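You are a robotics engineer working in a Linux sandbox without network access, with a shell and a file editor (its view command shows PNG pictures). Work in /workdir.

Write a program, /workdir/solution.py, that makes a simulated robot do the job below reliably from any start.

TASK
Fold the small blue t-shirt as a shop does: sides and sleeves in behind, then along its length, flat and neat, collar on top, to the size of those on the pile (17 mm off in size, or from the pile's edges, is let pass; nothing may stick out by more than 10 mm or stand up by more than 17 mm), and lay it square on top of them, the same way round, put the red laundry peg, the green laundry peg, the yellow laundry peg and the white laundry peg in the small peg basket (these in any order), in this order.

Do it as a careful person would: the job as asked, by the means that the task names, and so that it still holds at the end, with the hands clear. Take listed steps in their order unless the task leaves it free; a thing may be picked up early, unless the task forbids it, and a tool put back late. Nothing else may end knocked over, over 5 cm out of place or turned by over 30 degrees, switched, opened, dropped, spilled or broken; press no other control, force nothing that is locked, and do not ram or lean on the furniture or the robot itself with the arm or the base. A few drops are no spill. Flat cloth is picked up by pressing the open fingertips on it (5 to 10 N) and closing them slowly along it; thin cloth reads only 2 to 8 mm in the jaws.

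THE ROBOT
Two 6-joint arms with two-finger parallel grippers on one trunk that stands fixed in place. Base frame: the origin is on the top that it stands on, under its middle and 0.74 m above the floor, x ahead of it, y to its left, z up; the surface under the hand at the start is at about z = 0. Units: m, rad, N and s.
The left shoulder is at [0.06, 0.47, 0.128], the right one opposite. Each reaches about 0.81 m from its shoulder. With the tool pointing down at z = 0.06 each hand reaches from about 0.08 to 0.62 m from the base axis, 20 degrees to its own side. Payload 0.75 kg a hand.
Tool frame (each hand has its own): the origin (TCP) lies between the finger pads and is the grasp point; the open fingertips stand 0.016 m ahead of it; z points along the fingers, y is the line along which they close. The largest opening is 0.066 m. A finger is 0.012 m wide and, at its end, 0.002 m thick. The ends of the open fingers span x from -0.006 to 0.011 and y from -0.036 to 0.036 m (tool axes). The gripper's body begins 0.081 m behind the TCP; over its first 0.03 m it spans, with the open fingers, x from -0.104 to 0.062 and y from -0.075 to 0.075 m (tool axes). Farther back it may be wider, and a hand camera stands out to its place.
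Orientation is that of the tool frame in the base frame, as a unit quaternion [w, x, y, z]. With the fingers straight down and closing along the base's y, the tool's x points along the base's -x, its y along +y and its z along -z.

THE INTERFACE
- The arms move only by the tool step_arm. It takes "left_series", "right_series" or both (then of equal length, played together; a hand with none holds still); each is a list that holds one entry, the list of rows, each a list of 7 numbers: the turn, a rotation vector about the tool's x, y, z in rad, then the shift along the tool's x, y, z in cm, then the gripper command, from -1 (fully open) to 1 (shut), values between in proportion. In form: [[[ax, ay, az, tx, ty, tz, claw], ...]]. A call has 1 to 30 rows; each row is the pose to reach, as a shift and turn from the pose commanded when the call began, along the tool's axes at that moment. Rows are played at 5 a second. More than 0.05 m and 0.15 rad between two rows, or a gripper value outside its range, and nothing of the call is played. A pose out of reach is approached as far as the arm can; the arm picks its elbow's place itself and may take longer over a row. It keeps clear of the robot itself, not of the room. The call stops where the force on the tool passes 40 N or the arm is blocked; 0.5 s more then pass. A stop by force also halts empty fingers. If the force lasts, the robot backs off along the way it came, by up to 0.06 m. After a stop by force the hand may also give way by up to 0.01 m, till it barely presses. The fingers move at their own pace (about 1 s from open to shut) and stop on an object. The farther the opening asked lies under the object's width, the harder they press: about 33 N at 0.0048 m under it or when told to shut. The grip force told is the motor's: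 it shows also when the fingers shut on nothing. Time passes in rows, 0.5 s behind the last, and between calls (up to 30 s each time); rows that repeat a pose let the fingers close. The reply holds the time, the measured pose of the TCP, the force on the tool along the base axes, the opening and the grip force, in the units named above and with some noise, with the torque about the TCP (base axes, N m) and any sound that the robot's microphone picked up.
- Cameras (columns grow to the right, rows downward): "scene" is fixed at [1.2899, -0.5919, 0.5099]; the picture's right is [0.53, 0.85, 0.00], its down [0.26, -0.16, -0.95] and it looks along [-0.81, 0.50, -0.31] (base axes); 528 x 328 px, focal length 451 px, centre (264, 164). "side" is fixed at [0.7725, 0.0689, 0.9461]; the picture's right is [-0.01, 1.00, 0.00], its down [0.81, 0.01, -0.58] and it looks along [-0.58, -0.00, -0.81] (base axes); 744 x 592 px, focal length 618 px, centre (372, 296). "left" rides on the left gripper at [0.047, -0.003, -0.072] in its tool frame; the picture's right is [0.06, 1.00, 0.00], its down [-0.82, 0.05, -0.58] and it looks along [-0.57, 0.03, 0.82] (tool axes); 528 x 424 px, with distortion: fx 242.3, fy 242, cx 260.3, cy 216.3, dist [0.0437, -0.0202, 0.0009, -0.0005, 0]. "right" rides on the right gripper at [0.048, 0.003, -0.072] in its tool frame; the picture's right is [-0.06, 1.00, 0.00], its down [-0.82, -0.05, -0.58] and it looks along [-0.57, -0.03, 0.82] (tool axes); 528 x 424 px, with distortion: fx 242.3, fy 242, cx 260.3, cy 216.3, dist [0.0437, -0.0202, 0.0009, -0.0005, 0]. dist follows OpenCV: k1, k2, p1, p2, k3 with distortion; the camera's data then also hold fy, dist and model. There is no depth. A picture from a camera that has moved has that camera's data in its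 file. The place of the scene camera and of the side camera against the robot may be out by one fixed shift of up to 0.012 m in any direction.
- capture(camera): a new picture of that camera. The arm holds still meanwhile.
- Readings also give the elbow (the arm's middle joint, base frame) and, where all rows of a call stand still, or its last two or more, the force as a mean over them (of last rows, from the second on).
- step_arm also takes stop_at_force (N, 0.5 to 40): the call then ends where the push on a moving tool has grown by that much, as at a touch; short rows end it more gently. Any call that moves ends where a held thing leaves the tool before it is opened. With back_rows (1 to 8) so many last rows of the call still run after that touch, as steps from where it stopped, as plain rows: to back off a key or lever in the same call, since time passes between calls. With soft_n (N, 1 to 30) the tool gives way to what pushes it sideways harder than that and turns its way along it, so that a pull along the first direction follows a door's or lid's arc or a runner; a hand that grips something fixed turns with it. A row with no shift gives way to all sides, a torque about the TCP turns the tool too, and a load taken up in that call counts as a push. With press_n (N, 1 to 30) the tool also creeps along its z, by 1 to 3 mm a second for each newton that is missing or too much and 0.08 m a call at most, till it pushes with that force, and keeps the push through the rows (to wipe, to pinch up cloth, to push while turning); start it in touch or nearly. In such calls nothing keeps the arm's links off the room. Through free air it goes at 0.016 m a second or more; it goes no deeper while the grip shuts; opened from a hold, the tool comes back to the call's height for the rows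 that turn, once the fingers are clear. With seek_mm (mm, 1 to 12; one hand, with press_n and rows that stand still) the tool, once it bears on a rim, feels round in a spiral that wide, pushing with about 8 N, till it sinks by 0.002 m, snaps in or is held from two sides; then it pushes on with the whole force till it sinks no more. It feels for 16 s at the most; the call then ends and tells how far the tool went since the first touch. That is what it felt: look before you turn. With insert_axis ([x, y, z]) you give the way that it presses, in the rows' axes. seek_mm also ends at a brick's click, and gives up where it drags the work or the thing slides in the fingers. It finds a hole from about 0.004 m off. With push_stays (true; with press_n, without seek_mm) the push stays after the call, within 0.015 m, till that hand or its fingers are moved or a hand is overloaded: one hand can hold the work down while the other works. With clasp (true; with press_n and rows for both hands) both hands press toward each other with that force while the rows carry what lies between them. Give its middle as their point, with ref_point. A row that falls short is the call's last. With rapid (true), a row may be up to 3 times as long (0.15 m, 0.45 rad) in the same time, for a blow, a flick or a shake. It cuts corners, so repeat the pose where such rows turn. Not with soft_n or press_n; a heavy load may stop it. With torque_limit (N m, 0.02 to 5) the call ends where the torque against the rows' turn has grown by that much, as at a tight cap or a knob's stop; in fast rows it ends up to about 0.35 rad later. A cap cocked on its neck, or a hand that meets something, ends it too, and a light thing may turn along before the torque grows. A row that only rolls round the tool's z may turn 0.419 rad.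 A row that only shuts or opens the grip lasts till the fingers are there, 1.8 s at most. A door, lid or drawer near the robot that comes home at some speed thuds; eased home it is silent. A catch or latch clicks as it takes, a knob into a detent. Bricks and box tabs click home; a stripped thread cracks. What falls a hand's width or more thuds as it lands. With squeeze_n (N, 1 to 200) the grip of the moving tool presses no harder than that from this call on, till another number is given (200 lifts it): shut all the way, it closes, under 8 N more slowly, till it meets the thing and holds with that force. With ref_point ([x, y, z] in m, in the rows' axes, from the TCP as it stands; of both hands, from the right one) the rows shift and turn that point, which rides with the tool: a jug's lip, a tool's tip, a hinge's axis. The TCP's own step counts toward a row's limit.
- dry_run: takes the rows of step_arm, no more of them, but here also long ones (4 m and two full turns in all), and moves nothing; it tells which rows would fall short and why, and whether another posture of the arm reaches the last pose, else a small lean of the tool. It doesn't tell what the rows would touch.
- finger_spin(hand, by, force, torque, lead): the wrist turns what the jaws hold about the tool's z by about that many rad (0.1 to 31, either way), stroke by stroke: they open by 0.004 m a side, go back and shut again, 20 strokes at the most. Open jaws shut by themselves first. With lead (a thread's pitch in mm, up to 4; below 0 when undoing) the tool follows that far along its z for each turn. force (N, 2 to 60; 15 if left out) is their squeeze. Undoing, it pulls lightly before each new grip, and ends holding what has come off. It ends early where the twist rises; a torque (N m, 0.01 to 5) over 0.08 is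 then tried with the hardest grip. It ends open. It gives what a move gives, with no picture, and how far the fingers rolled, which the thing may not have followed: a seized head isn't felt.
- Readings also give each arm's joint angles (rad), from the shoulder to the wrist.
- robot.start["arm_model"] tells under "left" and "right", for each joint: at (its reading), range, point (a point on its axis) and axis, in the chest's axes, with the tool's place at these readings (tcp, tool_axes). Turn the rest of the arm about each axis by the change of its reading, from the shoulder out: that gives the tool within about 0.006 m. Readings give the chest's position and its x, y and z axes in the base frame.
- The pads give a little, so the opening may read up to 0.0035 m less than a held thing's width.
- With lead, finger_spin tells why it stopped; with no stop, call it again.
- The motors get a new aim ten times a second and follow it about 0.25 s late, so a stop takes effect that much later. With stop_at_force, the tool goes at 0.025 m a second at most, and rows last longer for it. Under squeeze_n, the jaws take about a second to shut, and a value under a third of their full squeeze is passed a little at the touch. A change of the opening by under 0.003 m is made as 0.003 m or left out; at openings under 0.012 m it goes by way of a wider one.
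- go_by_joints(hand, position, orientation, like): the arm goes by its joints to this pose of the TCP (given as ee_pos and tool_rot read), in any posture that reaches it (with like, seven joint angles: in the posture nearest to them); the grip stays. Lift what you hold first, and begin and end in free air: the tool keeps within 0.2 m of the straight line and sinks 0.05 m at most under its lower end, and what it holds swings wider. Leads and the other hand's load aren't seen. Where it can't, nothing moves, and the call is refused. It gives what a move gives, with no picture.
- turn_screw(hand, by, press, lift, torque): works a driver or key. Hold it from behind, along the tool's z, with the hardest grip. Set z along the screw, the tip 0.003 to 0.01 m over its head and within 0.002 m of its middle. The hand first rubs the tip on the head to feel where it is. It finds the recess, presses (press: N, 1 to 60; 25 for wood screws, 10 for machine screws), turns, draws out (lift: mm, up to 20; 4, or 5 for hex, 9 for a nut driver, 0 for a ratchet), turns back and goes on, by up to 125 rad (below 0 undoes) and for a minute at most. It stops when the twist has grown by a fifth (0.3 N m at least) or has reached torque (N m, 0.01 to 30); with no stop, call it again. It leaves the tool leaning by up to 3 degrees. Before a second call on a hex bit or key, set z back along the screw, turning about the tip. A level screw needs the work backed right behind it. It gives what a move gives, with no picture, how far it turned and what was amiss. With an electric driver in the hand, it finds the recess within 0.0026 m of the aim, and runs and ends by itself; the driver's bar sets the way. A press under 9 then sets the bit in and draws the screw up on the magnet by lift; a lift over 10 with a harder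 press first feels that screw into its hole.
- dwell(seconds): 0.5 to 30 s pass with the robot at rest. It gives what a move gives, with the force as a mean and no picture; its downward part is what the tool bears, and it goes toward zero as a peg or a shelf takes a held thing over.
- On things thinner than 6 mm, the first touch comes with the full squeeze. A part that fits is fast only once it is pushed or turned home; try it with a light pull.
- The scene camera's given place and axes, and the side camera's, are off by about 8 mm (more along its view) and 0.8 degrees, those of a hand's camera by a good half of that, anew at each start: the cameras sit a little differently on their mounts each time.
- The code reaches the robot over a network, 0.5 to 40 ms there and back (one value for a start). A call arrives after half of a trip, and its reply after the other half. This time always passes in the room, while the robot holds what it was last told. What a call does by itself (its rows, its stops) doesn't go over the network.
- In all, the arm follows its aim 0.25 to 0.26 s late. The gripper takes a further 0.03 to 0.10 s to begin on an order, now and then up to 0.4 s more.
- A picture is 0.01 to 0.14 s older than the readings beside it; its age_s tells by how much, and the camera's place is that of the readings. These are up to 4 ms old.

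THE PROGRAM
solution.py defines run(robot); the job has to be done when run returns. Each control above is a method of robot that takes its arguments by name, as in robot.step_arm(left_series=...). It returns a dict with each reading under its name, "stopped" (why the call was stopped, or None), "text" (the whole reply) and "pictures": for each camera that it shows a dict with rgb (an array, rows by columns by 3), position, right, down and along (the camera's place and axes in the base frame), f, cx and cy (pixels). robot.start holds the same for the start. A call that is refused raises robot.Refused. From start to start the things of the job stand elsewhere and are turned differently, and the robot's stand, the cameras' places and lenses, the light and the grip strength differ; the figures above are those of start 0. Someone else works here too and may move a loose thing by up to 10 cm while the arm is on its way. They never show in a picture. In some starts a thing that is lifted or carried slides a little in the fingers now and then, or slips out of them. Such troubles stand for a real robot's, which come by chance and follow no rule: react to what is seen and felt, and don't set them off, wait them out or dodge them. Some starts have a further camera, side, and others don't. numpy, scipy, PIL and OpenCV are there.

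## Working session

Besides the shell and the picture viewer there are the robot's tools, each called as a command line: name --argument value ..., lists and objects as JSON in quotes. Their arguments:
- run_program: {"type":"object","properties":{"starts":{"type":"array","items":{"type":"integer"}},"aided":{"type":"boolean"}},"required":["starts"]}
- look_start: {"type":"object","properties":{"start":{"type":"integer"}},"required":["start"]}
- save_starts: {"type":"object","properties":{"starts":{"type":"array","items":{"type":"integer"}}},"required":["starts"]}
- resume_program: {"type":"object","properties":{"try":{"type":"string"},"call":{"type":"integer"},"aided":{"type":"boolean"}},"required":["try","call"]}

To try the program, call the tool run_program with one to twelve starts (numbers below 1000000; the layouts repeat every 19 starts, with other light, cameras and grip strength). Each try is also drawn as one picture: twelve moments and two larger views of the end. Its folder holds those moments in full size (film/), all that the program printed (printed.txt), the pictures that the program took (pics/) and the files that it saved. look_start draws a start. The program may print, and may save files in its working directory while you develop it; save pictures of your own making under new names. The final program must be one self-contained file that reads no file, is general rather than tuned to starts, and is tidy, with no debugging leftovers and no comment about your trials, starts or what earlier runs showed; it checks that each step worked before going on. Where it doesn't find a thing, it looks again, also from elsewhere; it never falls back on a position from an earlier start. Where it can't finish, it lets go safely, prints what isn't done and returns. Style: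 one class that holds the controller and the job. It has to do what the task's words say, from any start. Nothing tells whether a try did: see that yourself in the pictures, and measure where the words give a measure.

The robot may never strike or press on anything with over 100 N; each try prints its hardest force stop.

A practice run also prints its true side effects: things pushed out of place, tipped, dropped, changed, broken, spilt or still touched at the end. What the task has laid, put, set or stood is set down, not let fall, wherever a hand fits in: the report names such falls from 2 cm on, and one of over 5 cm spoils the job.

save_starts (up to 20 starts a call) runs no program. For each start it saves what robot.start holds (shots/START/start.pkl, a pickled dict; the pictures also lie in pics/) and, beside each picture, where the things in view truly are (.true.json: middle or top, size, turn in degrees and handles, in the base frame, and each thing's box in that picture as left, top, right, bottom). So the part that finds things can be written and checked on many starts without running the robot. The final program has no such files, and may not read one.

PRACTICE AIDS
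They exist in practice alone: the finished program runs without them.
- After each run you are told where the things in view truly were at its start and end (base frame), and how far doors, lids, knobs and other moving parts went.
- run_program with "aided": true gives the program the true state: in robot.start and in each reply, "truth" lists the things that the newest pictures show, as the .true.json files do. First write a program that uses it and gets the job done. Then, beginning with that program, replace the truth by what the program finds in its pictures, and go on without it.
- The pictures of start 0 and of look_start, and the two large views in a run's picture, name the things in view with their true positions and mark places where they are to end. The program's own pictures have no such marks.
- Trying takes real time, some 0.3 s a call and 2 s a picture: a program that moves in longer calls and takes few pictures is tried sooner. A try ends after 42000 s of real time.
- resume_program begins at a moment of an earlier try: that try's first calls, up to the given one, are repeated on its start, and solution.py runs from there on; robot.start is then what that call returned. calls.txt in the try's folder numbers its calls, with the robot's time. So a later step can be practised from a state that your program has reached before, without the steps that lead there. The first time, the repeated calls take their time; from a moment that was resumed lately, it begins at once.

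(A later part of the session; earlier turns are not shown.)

```bash
cd /workdir; cat dev/mk.sh dev/ed.py; cat dev/parts/a_geo.py
```

```text
#!/bin/bash
cd /workdir/dev; cat parts/a_geo.py parts/b_vis.py parts/c_ctl.py parts/d_job.py > core.py; python -m pyflakes core.py 2>/dev/null; python -c "import core"; wc -l core.py
def sub(f,*pairs):
    f='/workdir/dev/'+f; s=open(f).read()
    for a,b in pairs:
        assert s.count(a)>=1,(f,a); s=s.replace(a,b)
    open(f,'w').write(s)
def between(f,a,b,new):
    f='/workdir/dev/'+f; s=open(f).read(); i=s.index(a); j=s.index(b,i) if b else len(s); open(f,'w').write(s[:i]+new+s[j:])
A,B,C,D='parts/a_geo.py','parts/b_vis.py','parts/c_ctl.py','parts/d_job.py'
"""Fold the blue t-shirt, lay it on the pile, then put the pegs in the basket."""

from contextlib import suppress

import cv2
import numpy as np
from scipy import ndimage
from scipy.spatial.transform import Rotation as Rot

# The robot. Hand positions are those of the fingertips; angles are in degrees, joints in radians.
LEFT, RIGHT = "left", "right"
HANDS = (LEFT, RIGHT)
SIDE = {LEFT: 1, RIGHT: -1}
SHOULDER = {h: np.array([0.06, 0.47 * SIDE[h], 0.128]) for h in HANDS}
FINGERTIP = 0.016
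UPPER_ARM, FOREARM, HAND_LENGTH = 0.306, 0.300, 0.1997 + FINGERTIP
FRICTION = np.array([0.004, 0.015, 0.008, 0.003, 0.004, 0.006])  # how far each joint trails
SAG = np.array([0, 0.008, 0.004, 0, 0.008, 0])
STIFFNESS = 2500  # N/m at the fingertips
FULL_OPENING = 0.066
MOST_ROLL = 125
MAST_RADIUS = 0.03
HAND_BALLS = np.array([[0, 0.055, -0.11, 0.026], [0, -0.055, -0.11, 0.026], [-0.075, 0, -0.115, 0.034],
                       [0.045, 0, -0.10, 0.02], [0, 0, -0.12, 0.04], [0, 0, -0.17, 0.04], [0, 0, -0.216, 0.04]])
UP = np.array([0.0, 0.0, 1.0])
DOWN = Rot.from_matrix(np.diag([-1.0, 1.0, -1.0]))

# Poses for looking, as x, y, z, roll and outward lean of the left hand; the right hand mirrors them.
OVERLOOK = (0.27, 0.20, 0.44, 158, 44)
STAND_BY = (0.30, 0.36, 0.265, 0, 0)
TOUR = ((0.30, 0.22, 0.265, 0, 0), (0.25, 0.25, 0.175, -20, -12), (0.28, 0.18, 0.185, -80, 10),
        (0.33, 0.35, 0.285, -150, 20), (0.245, 0.175, 0.385, -158, 32), (0.36, 0.20, 0.185, -158, 10),
        (0.38, 0.42, 0.245, -60, 0), (0.30, 0.18, 0.285, 70, 10), (0.34, 0.15, 0.175, 100, 15),
        (0.255, 0.165, 0.225, 158, 35), (0.30, 0.34, 0.345, 158, 25), (0.245, 0.195, 0.405, 158, 32))

# The top view of the table: rows run along x, columns along y.
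CELL = 0.0015
MAP_X = np.arange(-0.20, 0.68, CELL)
MAP_Y = np.arange(-0.66, 0.78, CELL)
WOOD = np.array([150.0, 110.0, 75.0])  # every picture is balanced so that the table has this colour
WICKER = np.array([153.0, 116.0, 66.0])

# The shirt, measured along it from the hem (s) and across it from its middle (t).
HALF_SHIRT = np.array([(0, 0.158), (0.26, 0.158), (0.25, 0.18), (0.335, 0.232), (0.39, 0.15), (0.436, 0.05)])
SHIRT = np.vstack([HALF_SHIRT, [(0.428, 0)], HALF_SHIRT[::-1] * (1, -1)])
SHIRT_LENGTH = 0.436
PILE_SIZE, PILE_TOP, PILE_EDGE = np.array([0.229, 0.189]), 0.042, 0.033
PACKET_SIZE = np.array([0.224, 0.184])

# How it is handled.
FLAT = 0.8  # the share of the outline that a flat shirt shows
BITE = 0.024  # how much of an edge a pinch takes
FOLD_LINE = 0.0945
FOLD_BULGE, LENGTH_SLACK = 0.003, 0.045  # the cloth that the rounding of the folds uses up
TURN_GRIPS = (0.05, 0.375)
SHOULDER_GRIP = 0.392
BALANCE = 0.097  # from the fold to the folded shirt's centre of mass
SCOOP, OVERSHOOT = 0.032, 0.015

# Pegs and basket, and where they wait while the shirt needs the room.
PEG_LENGTH, PEG_WIDTH, PEG_TOP = 0.076, 0.016, 0.013
PEG_COLOURS = {"red": (0.88, -0.22), "green": (-0.3, -0.53), "yellow": (0.25, -0.92), "white": (0.06, -0.11)}
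PEG_LIMIT = -0.372
BASKET_RADIUS, BASKET_TOP, BASKET_FLOOR = 0.093, 0.05, 0.006
BASKET_PARK, BASKET_LANE = np.array([-0.08, -0.21]), np.array([0.06, -0.21])


class Hitch(Exception):
    """A step has not worked; it may when tried again."""


class Spoilt(Hitch):
    """The folding has to start afresh."""


# ---------------------------------------------------------------- geometry

def unit(v):
    return np.asarray(v, float) / max(np.linalg.norm(v), 1e-9)


def heading(v):
    return np.degrees(np.arctan2(v[1], v[0]))


def direction(degrees):
    return np.stack([np.cos(np.radians(degrees)), np.sin(np.radians(degrees))], -1)


def wrap(degrees, period=360):
    return (degrees + period / 2) % period - period / 2


def at(xy, z):
    return np.array([xy[0], xy[1], z], float)


def frame_of(origin, angle, mirror=1):
    """A frame on the table: its rows are the two axes and the origin."""
    return np.array([direction(angle), mirror * direction(angle + 90), origin])


def on(frame, s, t):
    return np.multiply.outer(s, frame[0]) + np.multiply.outer(t, frame[1]) + frame[2]


def local(frame, xy):
    return (xy - frame[2]) @ frame[:2].T


def corners(frame, size):
    return on(frame, *(np.array([[1, 1, -1, -1], [1, -1, -1, 1]]) * size[:, None] / 2))


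def rotated(v, angle):
    return v @ frame_of((0, 0), angle)[:2]


def bearing(hand, p):
    """Heading of a point as seen from the hand's shoulder."""
    return heading(np.asarray(p[:2]) - SHOULDER[hand][:2])


def tool(yaw, lean=(0, 0)):
    """Fingers down and closing across `yaw`, then pointed aside by the vector `lean`."""
    tilt = np.asarray(lean, float) @ [[0, -1, 0], [1, 0, 0]]
    return Rot.from_rotvec(tilt, degrees=True) * Rot.from_rotvec(np.multiply.outer(yaw, UP), degrees=True) * DOWN


def attitude(rot):
    """The yaw and the lean that `tool` makes this rotation from."""
    z = rot.apply(UP)
    lean = np.degrees(np.arccos(np.clip(-z[2], -1, 1))) * unit(z[:2])
    return (tool(0, lean).inv() * rot).as_rotvec(degrees=True)[2] * -1, lean


def stance_of(hand, p, rot):
    """Roll, outward lean and sideways lean against the arm's own plane."""
    own, (yaw, lean) = bearing(hand, p), attitude(rot)
    return np.array([wrap(yaw - own), *local(frame_of((0, 0), own), lean)])


def from_stance(hand, p, stance):
    own = bearing(hand, p)
    return tool(own + stance[0], on(frame_of((0, 0), own), stance[1], stance[2]))


def joints_of(hand, p, rot):
    """The six joint angles of one or many poses, and the wrist's distance from the shoulder."""
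    w = p - HAND_LENGTH * rot.apply(UP) - SHOULDER[hand]
    span = np.linalg.norm(w, axis=-1)
    d = np.clip(span, 0.05, UPPER_ARM + FOREARM - 1e-4)
    waist, rise = np.arctan2(w[..., 1], w[..., 0]), np.arctan2(w[..., 2], np.hypot(w[..., 0], w[..., 1]))
    upper = rise + np.arccos((d * d + UPPER_ARM ** 2 - FOREARM ** 2) / (2 * d * UPPER_ARM))
    fore = rise - np.arccos((d * d + FOREARM ** 2 - UPPER_ARM ** 2) / (2 * d * FOREARM))
    m = (Rot.from_euler("ZY", np.stack([waist, -fore], -1)).inv() * rot * Rot.from_euler("y", -np.pi / 2)).as_matrix()
    twist, roll = np.arctan2(m[..., 1, 0], -m[..., 2, 0]), np.arctan2(m[..., 0, 1], m[..., 0, 2])
    return np.stack([waist, upper, fore - upper, twist, np.arccos(np.clip(m[..., 0, 0], -1, 1)), roll], -1), span


def pose_of(hand, q):
    """The pose for one or many sets of joint angles."""
    waist, upper, elbow, twist, pitch, roll = np.asarray(q).T
    fore = upper + elbow
    r = UPPER_ARM * np.cos(upper) + FOREARM * np.cos(fore)
    z = UPPER_ARM * np.sin(upper) + FOREARM * np.sin(fore)
    rot = (Rot.from_euler("ZY", np.stack([waist, -fore], -1))
           * Rot.from_euler("XYX", np.stack([twist, pitch, roll], -1)) * Rot.from_euler("y", np.pi / 2))
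    wrist = SHOULDER[hand] + np.stack([r * np.cos(waist), r * np.sin(waist), z], -1)
    return wrist + HAND_LENGTH * rot.apply(UP), rot


def offset_pose(hand, p, rot, offsets):
    """The pose that results when the joints are turned on by small offsets."""
    q = joints_of(hand, p, rot)[0]
    moved, turned = pose_of(hand, q + offsets)
    return p + moved - pose_of(hand, q)[0], turned


def balls_of(p, rot):
    """Centres of the balls that stand for the hand's bulk."""
    return p + np.einsum("...ij,bj->...bi", rot.as_matrix(), HAND_BALLS[:, :3])


def strain(hand, p, rots):
    """By about how many metres poses exceed the arm's reach or come too near mast and table."""
    q, span = joints_of(hand, p, rots)
    balls, radii = balls_of(p, rots), HAND_BALLS[:, 3]
    wrist, shoulder = balls[..., -1, :2], SHOULDER[hand][:2]
    share = np.clip(-(wrist - shoulder) @ shoulder / ((wrist - shoulder) ** 2).sum(-1), 0, 1)
    excess = [span - 0.575, 0.2 - span, 0.1 * (0.3 - q[..., 4]), 0.1 * (q[..., 4] - 2.05),
              0.1 * (abs(q[..., 3]) - 1.35), 0.1 * (abs(q[..., 5]) - 2.5), 0.1 * (q[..., 1] - 2.2),
              (radii + MAST_RADIUS + 0.015 - np.hypot(balls[..., 0], balls[..., 1])).max(-1),
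              0.045 + MAST_RADIUS - np.linalg.norm(shoulder + share[..., None] * (wrist - shoulder), axis=-1),
              (radii + np.where(balls[..., 0] - radii < 0.015, BASKET_TOP + 0.008, 0.002) - balls[..., 2]).max(-1)]
    return np.maximum(excess, 0).sum(0)


def easy_pose(hand, p, yaw=None, lean=(0, 0)):
    """The pose at p nearest to the wanted yaw and lean that the arm can take."""
    p, own = np.asarray(p, float), bearing(hand, p)
    yaw = own + (0 if yaw is None else np.clip(wrap(yaw - own), -MOST_ROLL, MOST_ROLL))
    if not strain(hand, p, tool(yaw, lean)):
        return p, tool(yaw, lean)
    turn, size, way = (a.ravel() for a in np.meshgrid([0, -20, 20, -45, 45], np.arange(0, 91, 5), np.arange(0, 360, 20)))
    rots = tool(np.clip(yaw + turn, own - MOST_ROLL, own + MOST_ROLL), lean + size[:, None] * direction(own + way))
    return p, rots[int(np.argmin(size + 1.2 * abs(turn) + 5000 * strain(hand, p, rots)))]


def level_pose(hand, spot, yaw, leeway, lean=0):
    """A pose that sets both fingertips level on a spot of the table, turned by no more than
    `leeway` from `yaw` and leaned about the closing line; None if the arm has none."""
    turn, tilt = (a.ravel() for a in np.meshgrid(np.linspace(-leeway, leeway, 13), np.arange(-30, 51, 4)))
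    rots = tool(yaw + turn, tilt[:, None] * direction(yaw + turn))
    excess = strain(hand, at(spot, 0.008), rots) + (abs(wrap(yaw + turn - bearing(hand, spot))) > MOST_ROLL)
    best = int(np.argmin(abs(tilt - lean) + abs(turn) + 1e5 * excess))
    return None if excess[best] else (touching(spot, rots[best]), rots[best])


def touching(spot, rot, z=0.0):
    """The hand's position when the fingertips' lowest edge lies on a spot."""
    edge = rot.apply([1, 0, 0])
    return at(spot, z) - edge * np.clip(0.0025 - 0.06 * edge[2], -0.006, 0.011)


def claw(opening):
    return float(np.clip(1 - 2 * opening / FULL_OPENING, -1, 1))



def viewpoint(hand, x, y, z, roll, lean):
    p = np.array([x, y * SIDE[hand], z])
    return p, from_stance(hand, p, (roll * SIDE[hand], lean, 0)), FULL_OPENING


def rows_to(begin, step, speed, turn):
    """Rows from `begin` to the goals of one step, all hands arriving together."""
    end = {h: [old if new is None else new for old, new in zip(begin[h], (*step.get(h, ()), None, None, None))] for h in begin}
    stances = {h: (stance_of(h, *begin[h][:2]), stance_of(h, *end[h][:2])) for h in begin}

    def between(h, f):
        p = begin[h][0] + f * (end[h][0] - begin[h][0])
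        rot = from_stance(h, p, stances[h][0] + f * (stances[h][1] - stances[h][0]))
        return p, rot, begin[h][2] + f * (end[h][2] - begin[h][2]) if step.get("ramp") else end[h][2]

    count = max(step.get("rows", 1), *(int(np.ceil(np.linalg.norm(end[h][0] - begin[h][0]) / speed - 0.01)) for h in begin))
    while True:
        rows = [{h: between(h, k / count) for h in begin} for k in range(count + 1)]
        widest = max((a[h][1].inv() * b[h][1]).magnitude() for h in begin for a, b in zip(rows, rows[1:]))
        if widest <= turn:
            return rows[1:]
        count = max(count + 1, int(count * widest / turn))


def split(last, row, scale):
    """The row, in as many parts as the limit on a row's length asks for."""
    turns = {h: (last[h][1].inv() * row[h][1]).as_rotvec() for h in row}
    size = max(max(np.linalg.norm(row[h][0] - last[h][0]) / 0.047, np.linalg.norm(turns[h]) / 0.145) for h in row)
    count = max(1, int(np.ceil(size / scale)))
    return [{h: (last[h][0] + f * (row[h][0] - last[h][0]), last[h][1] * Rot.from_rotvec(f * turns[h]), row[h][2])
             for h in row} for f in np.arange(1, count + 1) / count]


def fit_lag(senses, lags):
    """For each joint, the part of its lag that goes with the sense of its last move, and the steady part."""
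    return np.array([np.linalg.solve([[s @ s + 1, s.sum()], [s.sum(), len(s) + 1]], [s @ d, d.sum()])
                     for s, d in zip(senses, lags)]).T


def towing_path(start, side, last, last_side):
    """Positions, headings and leans for a hand that tows the folded shirt by its side: along a
    curve that brings it in line with the pile, up over the pile's edge, and down to `last`."""
    length, straight = 0.14, 0.09
    a, d = start - length * side, last - (length + straight) * last_side
    b, c = a + 0.4 * np.linalg.norm(d - a) * side, d - 0.3 * np.linalg.norm(d - a) * last_side
    path = []
    for f in np.linspace(0.1, 1, 10):
        way = unit((1 - f) ** 2 * (b - a) + 2 * f * (1 - f) * (c - b) + f * f * (d - c))
        path.append(((1 - f) ** 3 * a + 3 * f * (1 - f) * ((1 - f) * b + f * c) + f ** 3 * d + length * way, way))
    path += [(last - left * last_side, last_side) for left in (0.05, 0.03, 0.012, 0)]
    heights = np.array([(0, 0.056), (0.012, 0.08), (0.03, 0.105), (0.05, 0.115), (0.12, 0.12), (0.21, 0.10), (0.30, 0.03)])
    return [(at(xy, np.interp((last - xy) @ last_side, *heights.T)), way, 35 + 7 * k / len(path)) for k, (xy, way) in enumerate(path)]


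def bar(middle, angle):
    """Points along a peg."""
    return middle + np.linspace(-0.5, 0.5, 9)[:, None] * PEG_LENGTH * direction(angle)


def free_place(bars, front):
    """A place and heading at the table's right end that keeps a finger's room from these pegs."""
    for y, angle, margin in ((-0.475, 90, 0.03), (-0.395, 0, 0.055)):
        for x in np.arange(0.24, front - margin, 0.005):
            spot = np.array([x, y])
            if np.linalg.norm(bar(spot, angle)[:, None] - np.vstack(bars), axis=2).min() > 0.035:
                return spot, angle
    raise Hitch("there is no room to lay a peg aside")


def peg_pose(spot, angle):
    """The right hand's pose for taking a peg."""
    own = bearing(RIGHT, spot)
    yaw = own + wrap(angle - own, 180)
    p, rot = easy_pose(RIGHT, at(spot, 0.005), yaw)
    return p + 0.012 * abs(rot.apply([0, 1, 0])[2]) * UP, rot


def turned_to(spot, rot, angle):
    """The right hand's rotation turned about the upright by an angle, or by half a turn
    more or less where that suits the arm better."""
    rots = Rot.from_rotvec(np.outer(angle + np.array([0, 180]), UP), degrees=True) * rot
    p = at(spot, 0.02)
    return rots[int(np.argmin(abs(joints_of(RIGHT, p, rots)[0][:, 5]) + 100 * strain(RIGHT, p, rots)))]
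```

```bash
cd /workdir; cat dev/parts/b_vis.py
```

```text
# ------------------------------------------------------------------ cameras

def project(view, points):
    """Pixel coordinates of points; those behind or far beside the camera land outside."""
    c = (points - view["position"].astype(np.float32)) @ view["axes"].astype(np.float32)
    x, y = (c[..., i] / np.maximum(c[..., 2], 1e-3) for i in (0, 1))
    k1, k2, p1, p2, k3 = map(float, view["dist"])
    r2 = np.minimum(x * x + y * y, 2.5)
    gain = 1 + r2 * (k1 + r2 * (k2 + r2 * k3))
    u = x * gain + 2 * p1 * x * y + p2 * (r2 + 2 * x * x)
    v = y * gain + p1 * (r2 + 2 * y * y) + 2 * p2 * x * y
    return np.stack([view["cx"] - 0.5 + view["f"] * u, view["cy"] - 0.5 + view["fy"] * v], -1).astype(np.float32)


def grid(xs, ys, z):
    x, y = np.meshgrid(xs.astype(np.float32), ys.astype(np.float32), indexing="ij")
    return np.stack([x, y, np.full_like(x, z)], -1)


def top_view(view, z=0.0, xs=MAP_X, ys=MAP_Y):
    """A picture laid on the plane at height z, and the cells of it that the fingers leave clear."""
    uv = project(view, grid(xs, ys, z))
    return cv2.remap(view["rgb"], uv, None, cv2.INTER_LINEAR), cv2.remap(view["clear"], uv, None, cv2.INTER_LINEAR) > 250


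def mosaic(views, z):
    """One top view from many, each cell from the views that are nearest to it."""
    points, total, weight = grid(MAP_X, MAP_Y, z), 0.0, 1e-12
    for view in views:
        picture, seen = top_view(view, z)
        ray = view["position"].astype(np.float32) - points
        w = seen * (0.4 * ray[..., 2] / (ray ** 2).sum(-1)) ** 6
        total, weight = total + w[..., None] * picture, weight + w
    return np.where(weight[..., None] > 1e-9, total / weight[..., None], WOOD).astype(np.uint8)


def place_of(rows, cols):
    """Table coordinates of cells of the top view."""
    return np.stack([MAP_X[0] + CELL * np.asarray(rows), MAP_Y[0] + CELL * np.asarray(cols)], -1)


def points_of(mask):
    return place_of(*np.nonzero(mask))


def value_at(image, xy):
    cells = (np.asarray(xy) - (MAP_X[0], MAP_Y[0])) / CELL
    return ndimage.map_coordinates(image, np.moveaxis(cells, -1, 0), order=1, mode="nearest")


def disc(radius):
    n = 2 * max(int(round(radius / CELL)), 1) + 1
    return cv2.getStructuringElement(cv2.MORPH_ELLIPSE, (n, n))


def grown(mask, radius):
    """A mask widened by a radius, or narrowed by a negative one."""
    return (cv2.dilate if radius > 0 else cv2.erode)(mask.astype(np.uint8), disc(abs(radius))) > 0


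def largest(mask):
    count, labels, stats, _ = cv2.connectedComponentsWithStats(mask.astype(np.uint8))
    return labels == 1 + np.argmax(stats[1:, cv2.CC_STAT_AREA]) if count > 1 else mask


def near(xy, radius):
    return (MAP_X[:, None] - xy[0]) ** 2 + (MAP_Y - xy[1]) ** 2 < radius ** 2


# ------------------------------------------------------------------- colour

def chroma(rgb, blur=0.0):
    """Red and blue against green, as logarithms; the light's strength drops out of them."""
    rgb = np.asarray(rgb, np.float32)
    light = np.log((cv2.GaussianBlur(rgb, (0, 0), blur) if blur else rgb) + 3)
    return light[..., [0, 2]] - light[..., 1:2]


def is_wood(rgb):
    return (np.linalg.norm(chroma(rgb, 1.5) - chroma(WOOD), axis=-1) < 0.13) & (rgb[..., 0] > 35)


def is_blue(rgb):
    red, blue = np.moveaxis(chroma(rgb, 1.0), -1, 0)
    return (red < 0) & grown(grown((red < -0.15) & (blue > -0.2), -0.003), 0.009)


def is_yellow(rgb):
    red, blue = np.moveaxis(chroma(rgb, 1.0), -1, 0)
    return grown(grown((blue < -0.62) & (red < 0.45) & (rgb[..., 0] > 110), -0.004), 0.004)


def table_pixels(view):
    picture, seen = top_view(view, 0, np.arange(0.08, 0.46, 0.006), np.arange(-0.5, 0.6, 0.006))
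    return picture[seen].astype(np.float32)


def colour_cast(views):
    """The gains that give the table, the commonest colour in one camera's views, its own colour."""
    pixels = np.vstack([table_pixels(view) for view in views])
    tints = chroma(pixels)
    common = np.median(tints, 0)
    for radius in (0.3, 0.2, 0.1, 0.1):
        close = np.linalg.norm(tints - common, axis=1) < radius
        common = np.median(tints[close], 0)
    return WOOD / np.median(pixels[close], 0)


def balanced(view, gains):
    """The view with colour cast and exposure evened out."""
    pixels = table_pixels(view) * gains
    wood = pixels[np.linalg.norm(chroma(pixels) - chroma(WOOD), axis=1) < 0.12]
    exposure = WOOD[1] / np.median(wood[:, 1]) if len(wood) > 100 else 1
    return dict(view, rgb=np.clip(view["rgb"] * gains * exposure, 0, 255).astype(np.uint8))


def clear_of_fingers(views):
    """The part of a hand camera's picture that the open fingers do not hide."""
    light = np.percentile([view["rgb"].max(2) for view in views], 70, axis=0)
    fingers = cv2.morphologyEx((light < 0.62 * np.percentile(light, 75)).astype(np.uint8), cv2.MORPH_OPEN, np.ones((3, 3)))
    return 255 * (cv2.dilate(fingers, np.ones((9, 9))) == 0).astype(np.uint8)


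# -------------------------------------------------------------- calibration

def table_features(view):
    """Keypoints of a view's top view: where they seem to lie, their descriptors,
    and whether they are on bare table."""
    picture, seen = top_view(view)
    bare = grown(is_wood(picture), -0.012)
    grey = cv2.cvtColor(picture, cv2.COLOR_RGB2GRAY)
    sift = cv2.SIFT_create(contrastThreshold=0.008, edgeThreshold=12)
    found = {(round(k.pt[0]), round(k.pt[1])): k for k in sift.detect(grey, grown(seen, -0.009).astype(np.uint8)) if k.size > 2.5}
    best = sorted(found.values(), key=lambda k: -k.response)[:900]
    keys, marks = sift.compute(grey, [cv2.KeyPoint(*k.pt, k.size, 0, k.response, k.octave) for k in best])
    if marks is None:
        return np.zeros((0, 2)), np.zeros((0, 128)), np.zeros(0, bool)
    cols, rows = np.array([k.pt for k in keys]).T - 0.25
    marks = np.sqrt(marks / np.maximum(marks.sum(1, keepdims=True), 1))
    return place_of(rows, cols), marks, bare[rows.astype(int), cols.astype(int)]


def match_views(views, gate):
    """Spots seen in two views: (view, view, on bare table) and the two camera-frame rays."""
    features = [table_features(v) for v in views]
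    rays = [(np.c_[xy, np.zeros(len(xy))] - v["position"]) @ v["axes"] for v, (xy, *_) in zip(views, features)]
    pairs, seen = [], []
    for i, (xy_i, marks_i, bare) in enumerate(features):
        for j, (xy_j, marks_j, _) in enumerate(features[:i]):
            if min(len(xy_i), len(xy_j)) < 5:
                continue
            alike = marks_i @ marks_j.T * (np.linalg.norm(xy_i[:, None] - xy_j, axis=2) < gate)
            a, b = np.arange(len(xy_i)), alike.argmax(1)
            second, first = np.sort(alike, 1)[:, -2:].T
            good = (alike.argmax(0)[b] == a) & (first > 0.88) & (1 - first < 0.6 * (1 - second))
            spread = {tuple(np.floor(xy_i[k] / 0.025)): k for k in a[good][np.argsort(first[good])]}
            if len(spread) >= 4:
                pairs += [(i, j, bare[k]) for k in spread.values()]
                seen += [(unit(rays[i][k]), unit(rays[j][b[k]])) for k in spread.values()]
    return np.array(pairs), np.array(seen)


def fit_arms(views, pairs, rays, start, scales):
    """Joint offsets and camera mount errors (12 numbers an arm) that make the views agree."""
    prior = np.tile([0.025, 0.025, 0.025, 0.07, 0.04, 0.05] + [0.004] * 3 + [0.007] * 3, 2)
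    own = {h: [i for i, v in enumerate(views) if v["hand"] == h] for h in HANDS}
    q = np.array([v["joints"] for v in views])
    lens = np.array([v["lens"] for v in views])
    mount = np.array([v["mount"] for v in views])
    i, j, bare = pairs.T

    def sight_lines(x):
        centre, axes = np.zeros((len(views), 3)), np.zeros((len(views), 3, 3))
        for h, e in zip(HANDS, x.reshape(2, 12)):
            p, rot = pose_of(h, q[own[h]] + e[:6])
            centre[own[h]] = p + rot.apply(lens[own[h]] + e[6:9])
            axes[own[h]] = (rot * Rot.from_rotvec(e[9:])).as_matrix() @ mount[own[h]]
        a, b = np.einsum("nij,nj->ni", axes[i], rays[:, 0]), np.einsum("nij,nj->ni", axes[j], rays[:, 1])
        return centre[i], a, centre[j], b

    def misfit(x, flat):
        ca, a, cb, b = sight_lines(x)
        base = ca - cb
        lever = np.sqrt((np.cross(a, base) ** 2 + np.cross(b, base) ** 2).sum(1) + 1e-12)
        skew = (np.cross(a, b) * base).sum(1) / lever
        on_table = ca - a * ca[:, 2:] / a[:, 2:] - cb
        slip = on_table / np.linalg.norm(on_table, axis=1, keepdims=True) - b
        return np.r_[skew / 0.003, slip[flat, :2].ravel() / 0.005]

    x = start.copy()
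    for scale in scales:
        ca, a, cb, b = sight_lines(x)
        gap = np.linalg.norm(ca - a * ca[:, 2:] / a[:, 2:] - cb + b * cb[:, 2:] / b[:, 2:], axis=1)
        flat = np.flatnonzero((gap < 0.002 * scale) & (bare > 0))
        r = misfit(x, flat)
        jac = np.stack([(misfit(x + 1e-6 * e, flat) - r) / 1e-6 for e in np.eye(24)], 1)
        w = 0.1 / (1 + (r / scale) ** 2)
        x -= np.linalg.solve(jac.T @ (jac * w[:, None]) + np.diag(prior ** -2), jac.T @ (w * r) + x / prior ** 2)
    return x, float(np.median(np.abs(misfit(x, flat)[:len(pairs)])))


# ----------------------------------------------------------- finding things

def front_edge(picture):
    """The x at which the table ends."""
    table = largest(grown(is_wood(picture), -0.003))[:, abs(MAP_Y) < 0.3]
    return float(np.median(MAP_X[len(MAP_X) - 1 - np.argmax(table[::-1], 0)])) + 0.003


def silhouette(views, z, test, region):
    """The largest patch in a region that passes a colour test in every view that sees it."""
    mask, known = region.copy(), False
    for view in views:
        picture, seen = top_view(view, z)
        mask &= ndimage.binary_fill_holes(test(picture) & seen) | ~seen
        known = known | seen
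    return ndimage.binary_fill_holes(largest(grown(grown(mask & known, 0.004), -0.004)))


def area(mask):
    return mask.sum() * CELL ** 2


def narrowed(low, high):
    """The shirt's outline with what lies beyond two lines along it folded in."""
    corners = np.vstack([SHIRT, SHIRT[:1]])
    edge = np.vstack([np.linspace(a, b, 2 + int(np.linalg.norm(b - a) / 0.002))[:-1] for a, b in zip(corners, corners[1:])])
    kept = edge[(edge[:, 1] >= low) & (edge[:, 1] <= high)]
    corners = np.vstack([kept, kept[:1]])
    along = np.r_[0, np.cumsum(np.linalg.norm(np.diff(corners, axis=0), axis=1))]
    return np.stack([np.interp(np.arange(0, along[-1], 0.008), along, corners[:, i]) for i in (0, 1)], 1)


OUTLINE = narrowed(-1, 1)
# The pairs of corners that the shirt can be spread by, each with the edge that joins them.
HOLDS = [(SHIRT[[0, -1]], OUTLINE[:, 0] < 0.002),
         (SHIRT[[0, 3]], (OUTLINE[:, 1] > 0.157) & (OUTLINE[:, 0] < 0.336)),
         (SHIRT[[-1, -4]], (OUTLINE[:, 1] < -0.157) & (OUTLINE[:, 0] < 0.336))]
HOLD_BIAS = 0.0


def fit_outline(mask, outline, front_edge, mirrors=(1,)):
    """The frame in which most of an outline lies on a mask's edge, and how far each of its
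    points misses that edge (NaN beyond the table, where cloth hangs down)."""
    step, half, middle = 3 * CELL, 66, np.array([SHIRT_LENGTH / 2, 0])
    coarse = cv2.blur(np.where(MAP_X[:, None] > front_edge, 0.5, mask).astype(np.float32), (3, 3))[::3, ::3]
    found = []
    for mirror in mirrors:
        for angle in range(0, 360, 5):
            shape = np.zeros((2 * half + 1, 2 * half + 1), np.float32)
            corners = on(frame_of((0, 0), angle, mirror), *(outline - middle).T) / step + half
            cv2.fillPoly(shape, [np.round(16 * corners[:, ::-1]).astype(np.int32)], 1, shift=4)
            inner, outer = shape - cv2.erode(shape, disc(3 * CELL)), cv2.dilate(shape, disc(3 * CELL)) - shape
            kernel = inner / inner.sum() - outer / outer.sum() + 0.3 * shape / shape.sum()
            _, score, _, (col, row) = cv2.minMaxLoc(cv2.filter2D(coarse, -1, kernel, borderType=cv2.BORDER_CONSTANT))
            found.append((score, *place_of(3 * row, 3 * col), angle, mirror))
    *pose, mirror = max(found)[1:]
    distance = CELL * (ndimage.distance_transform_edt(~mask) - ndimage.distance_transform_edt(mask))

    def misses(pose):
        return value_at(distance, on(frame_of(pose[:2], pose[2], mirror), *(outline - middle).T))

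    pose = np.array(pose)
    on_table = on(frame_of(pose[:2], pose[2], mirror), *(outline - middle).T)[:, 0] < front_edge - 0.005
    for scale in (0.012, 0.008, 0.005, 0.004, 0.004, 0.004):
        miss = misses(pose)
        slope = np.stack([(misses(pose + d) - misses(pose - d)) / (2 * d.sum()) for d in np.diag([0.002, 0.002, 0.5])], 1)
        weight = on_table / (1 + (miss / scale) ** 2)
        pose -= np.linalg.lstsq(slope * weight[:, None], miss * weight, rcond=None)[0]
    frame = frame_of(pose[:2], pose[2], mirror)
    frame[2] = on(frame, *-middle)
    return frame, np.where(on_table, misses(pose), np.nan)


def agreement(misses, part=True, tolerance=0.009):
    """The share of a part of a fitted outline that lies on the cloth's edge."""
    chosen = misses[part & ~np.isnan(misses)]
    return float(np.mean(abs(chosen) < tolerance)) if len(chosen) else 0.0


def edge_toward(points, start, way, band=0.004):
    """Where the cloth ends on the line from a point along a direction."""
    s, t = local(frame_of(start, heading(way)), points).T
    if not (abs(t) < band).any():
        raise Hitch("the cloth is not where it was expected")
    return start + unit(way) * s[abs(t) < band].max()


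def tip_toward(points, way):
    """The cloth's farthest tip in a direction, and the way it points."""
    tip = points[np.argsort(points @ way)[-12:]].mean(0)
    return tip, unit(tip - points[np.linalg.norm(points - tip, axis=1) < 0.045].mean(0))


def box_of(points, angle, leeway=45):
    """The tightest rectangle round points that heads about along an angle:
    a frame at its middle, and its length and width."""
    def limits(turn):
        return np.percentile(local(frame_of((0, 0), turn), points[::3]), [1, 99], axis=0)

    angle = min(angle + np.arange(-leeway, leeway + 0.1, 0.5), key=lambda turn: np.prod(np.diff(limits(turn), axis=0)))
    frame = frame_of((0, 0), angle)
    low, high = np.percentile(local(frame, points), [0.05, 99.95], axis=0)
    return frame_of(on(frame, *(low + high) / 2), angle), high - low + CELL


def print_on(views, mask, z):
    """The places inside a mask that show the red and orange of a shirt's print."""
    picture = mosaic(views, z)
    return points_of((chroma(picture, 1.0)[..., 0] > 0.2) & (picture[..., 0] > 120) & ~is_wood(picture) & grown(mask, -0.008))


def find_peg(picture, colour, region, ground=WOOD):
    """Middle and heading of the bar of a peg's colour that stands out best in a region, or None."""
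    tint, own = chroma(picture, 0.7) - chroma(ground), np.array(PEG_COLOURS[colour]) - chroma(ground)
    share = tint @ own / (own @ own)
    alike = np.clip(2 * share - 0.4, 0, 1) * (np.linalg.norm(tint - share[..., None] * own, axis=-1) < 0.06 + 0.3 * share * np.linalg.norm(own))
    alike *= picture.max(-1) > (135 if colour == "white" else 50)
    coarse, best = cv2.blur(alike.astype(np.float32), (2, 2))[::2, ::2], (0.22, None)
    offsets = 2 * CELL * np.stack(np.mgrid[-20:21, -20:21], -1)
    for angle in range(0, 180, 10):
        s, t = np.moveaxis(abs(local(frame_of((0, 0), angle), offsets)), -1, 0)
        bar = (s < PEG_LENGTH / 2) & (t < PEG_WIDTH / 2)
        around = (s < PEG_LENGTH / 2 + 0.018) & (t < 0.03) & ((s > PEG_LENGTH / 2 + 0.006) | (t > 0.015))
        score = cv2.filter2D(coarse, -1, (bar / bar.sum() - 2.5 * around / around.sum()).astype(np.float32))
        _, top, _, (col, row) = cv2.minMaxLoc(score * region[::2, ::2])
        if top > best[0]:
            best = top, frame_of(place_of(2 * row, 2 * col), angle)
    if best[1] is None:
        return None
    points = points_of(alike > 0.4)
    points = points[(abs(local(best[1], points)) < (PEG_LENGTH / 2 + 0.012, 0.017)).all(1)]
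    axis = np.linalg.eigh(np.cov(points.T))[1][:, 1]
    along = (points - points.mean(0)) @ axis
    return points.mean(0) + axis * np.percentile(along, [1, 99]).mean(), heading(axis)


def find_basket(picture, region):
    """The middle of the wicker basket's rim in a top view at the rim's height, or None."""
    red, blue = np.moveaxis(chroma(picture, 1.5) - chroma(WOOD), -1, 0)
    wicker = np.clip(-blue / 0.2, 0, 1) * (abs(red) < 0.2) * ~grown(is_yellow(picture) & (picture[..., 0] > 190), 0.01)
    radius = np.hypot(*np.mgrid[-28:29, -28:29]) * 3 * CELL
    inner, outer = (radius > 0.06) & (radius < BASKET_RADIUS), (radius > BASKET_RADIUS + 0.005) & (radius < 0.12)
    score = cv2.filter2D(wicker[::3, ::3].astype(np.float32), -1, inner / inner.sum() - outer / outer.sum())
    _, top, _, (col, row) = cv2.minMaxLoc(score * region[::3, ::3])
    if top < 0.4:
        return None
    middle, rays, radii = place_of(3 * row, 3 * col), direction(np.arange(0, 360, 5)), np.arange(0.07, 0.116, 0.001)
    for _ in range(2):
        profile = value_at(wicker, middle + radii[:, None, None] * rays)
        rim = radii[np.argmin(ndimage.gaussian_filter1d(profile, 2, axis=0, order=1), 0)]
        good = abs(rim - np.median(rim)) < 0.01
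        middle = middle + np.linalg.lstsq(np.c_[rays, np.ones(len(rays))][good], rim[good], rcond=None)[0][:2]
    return middle
```

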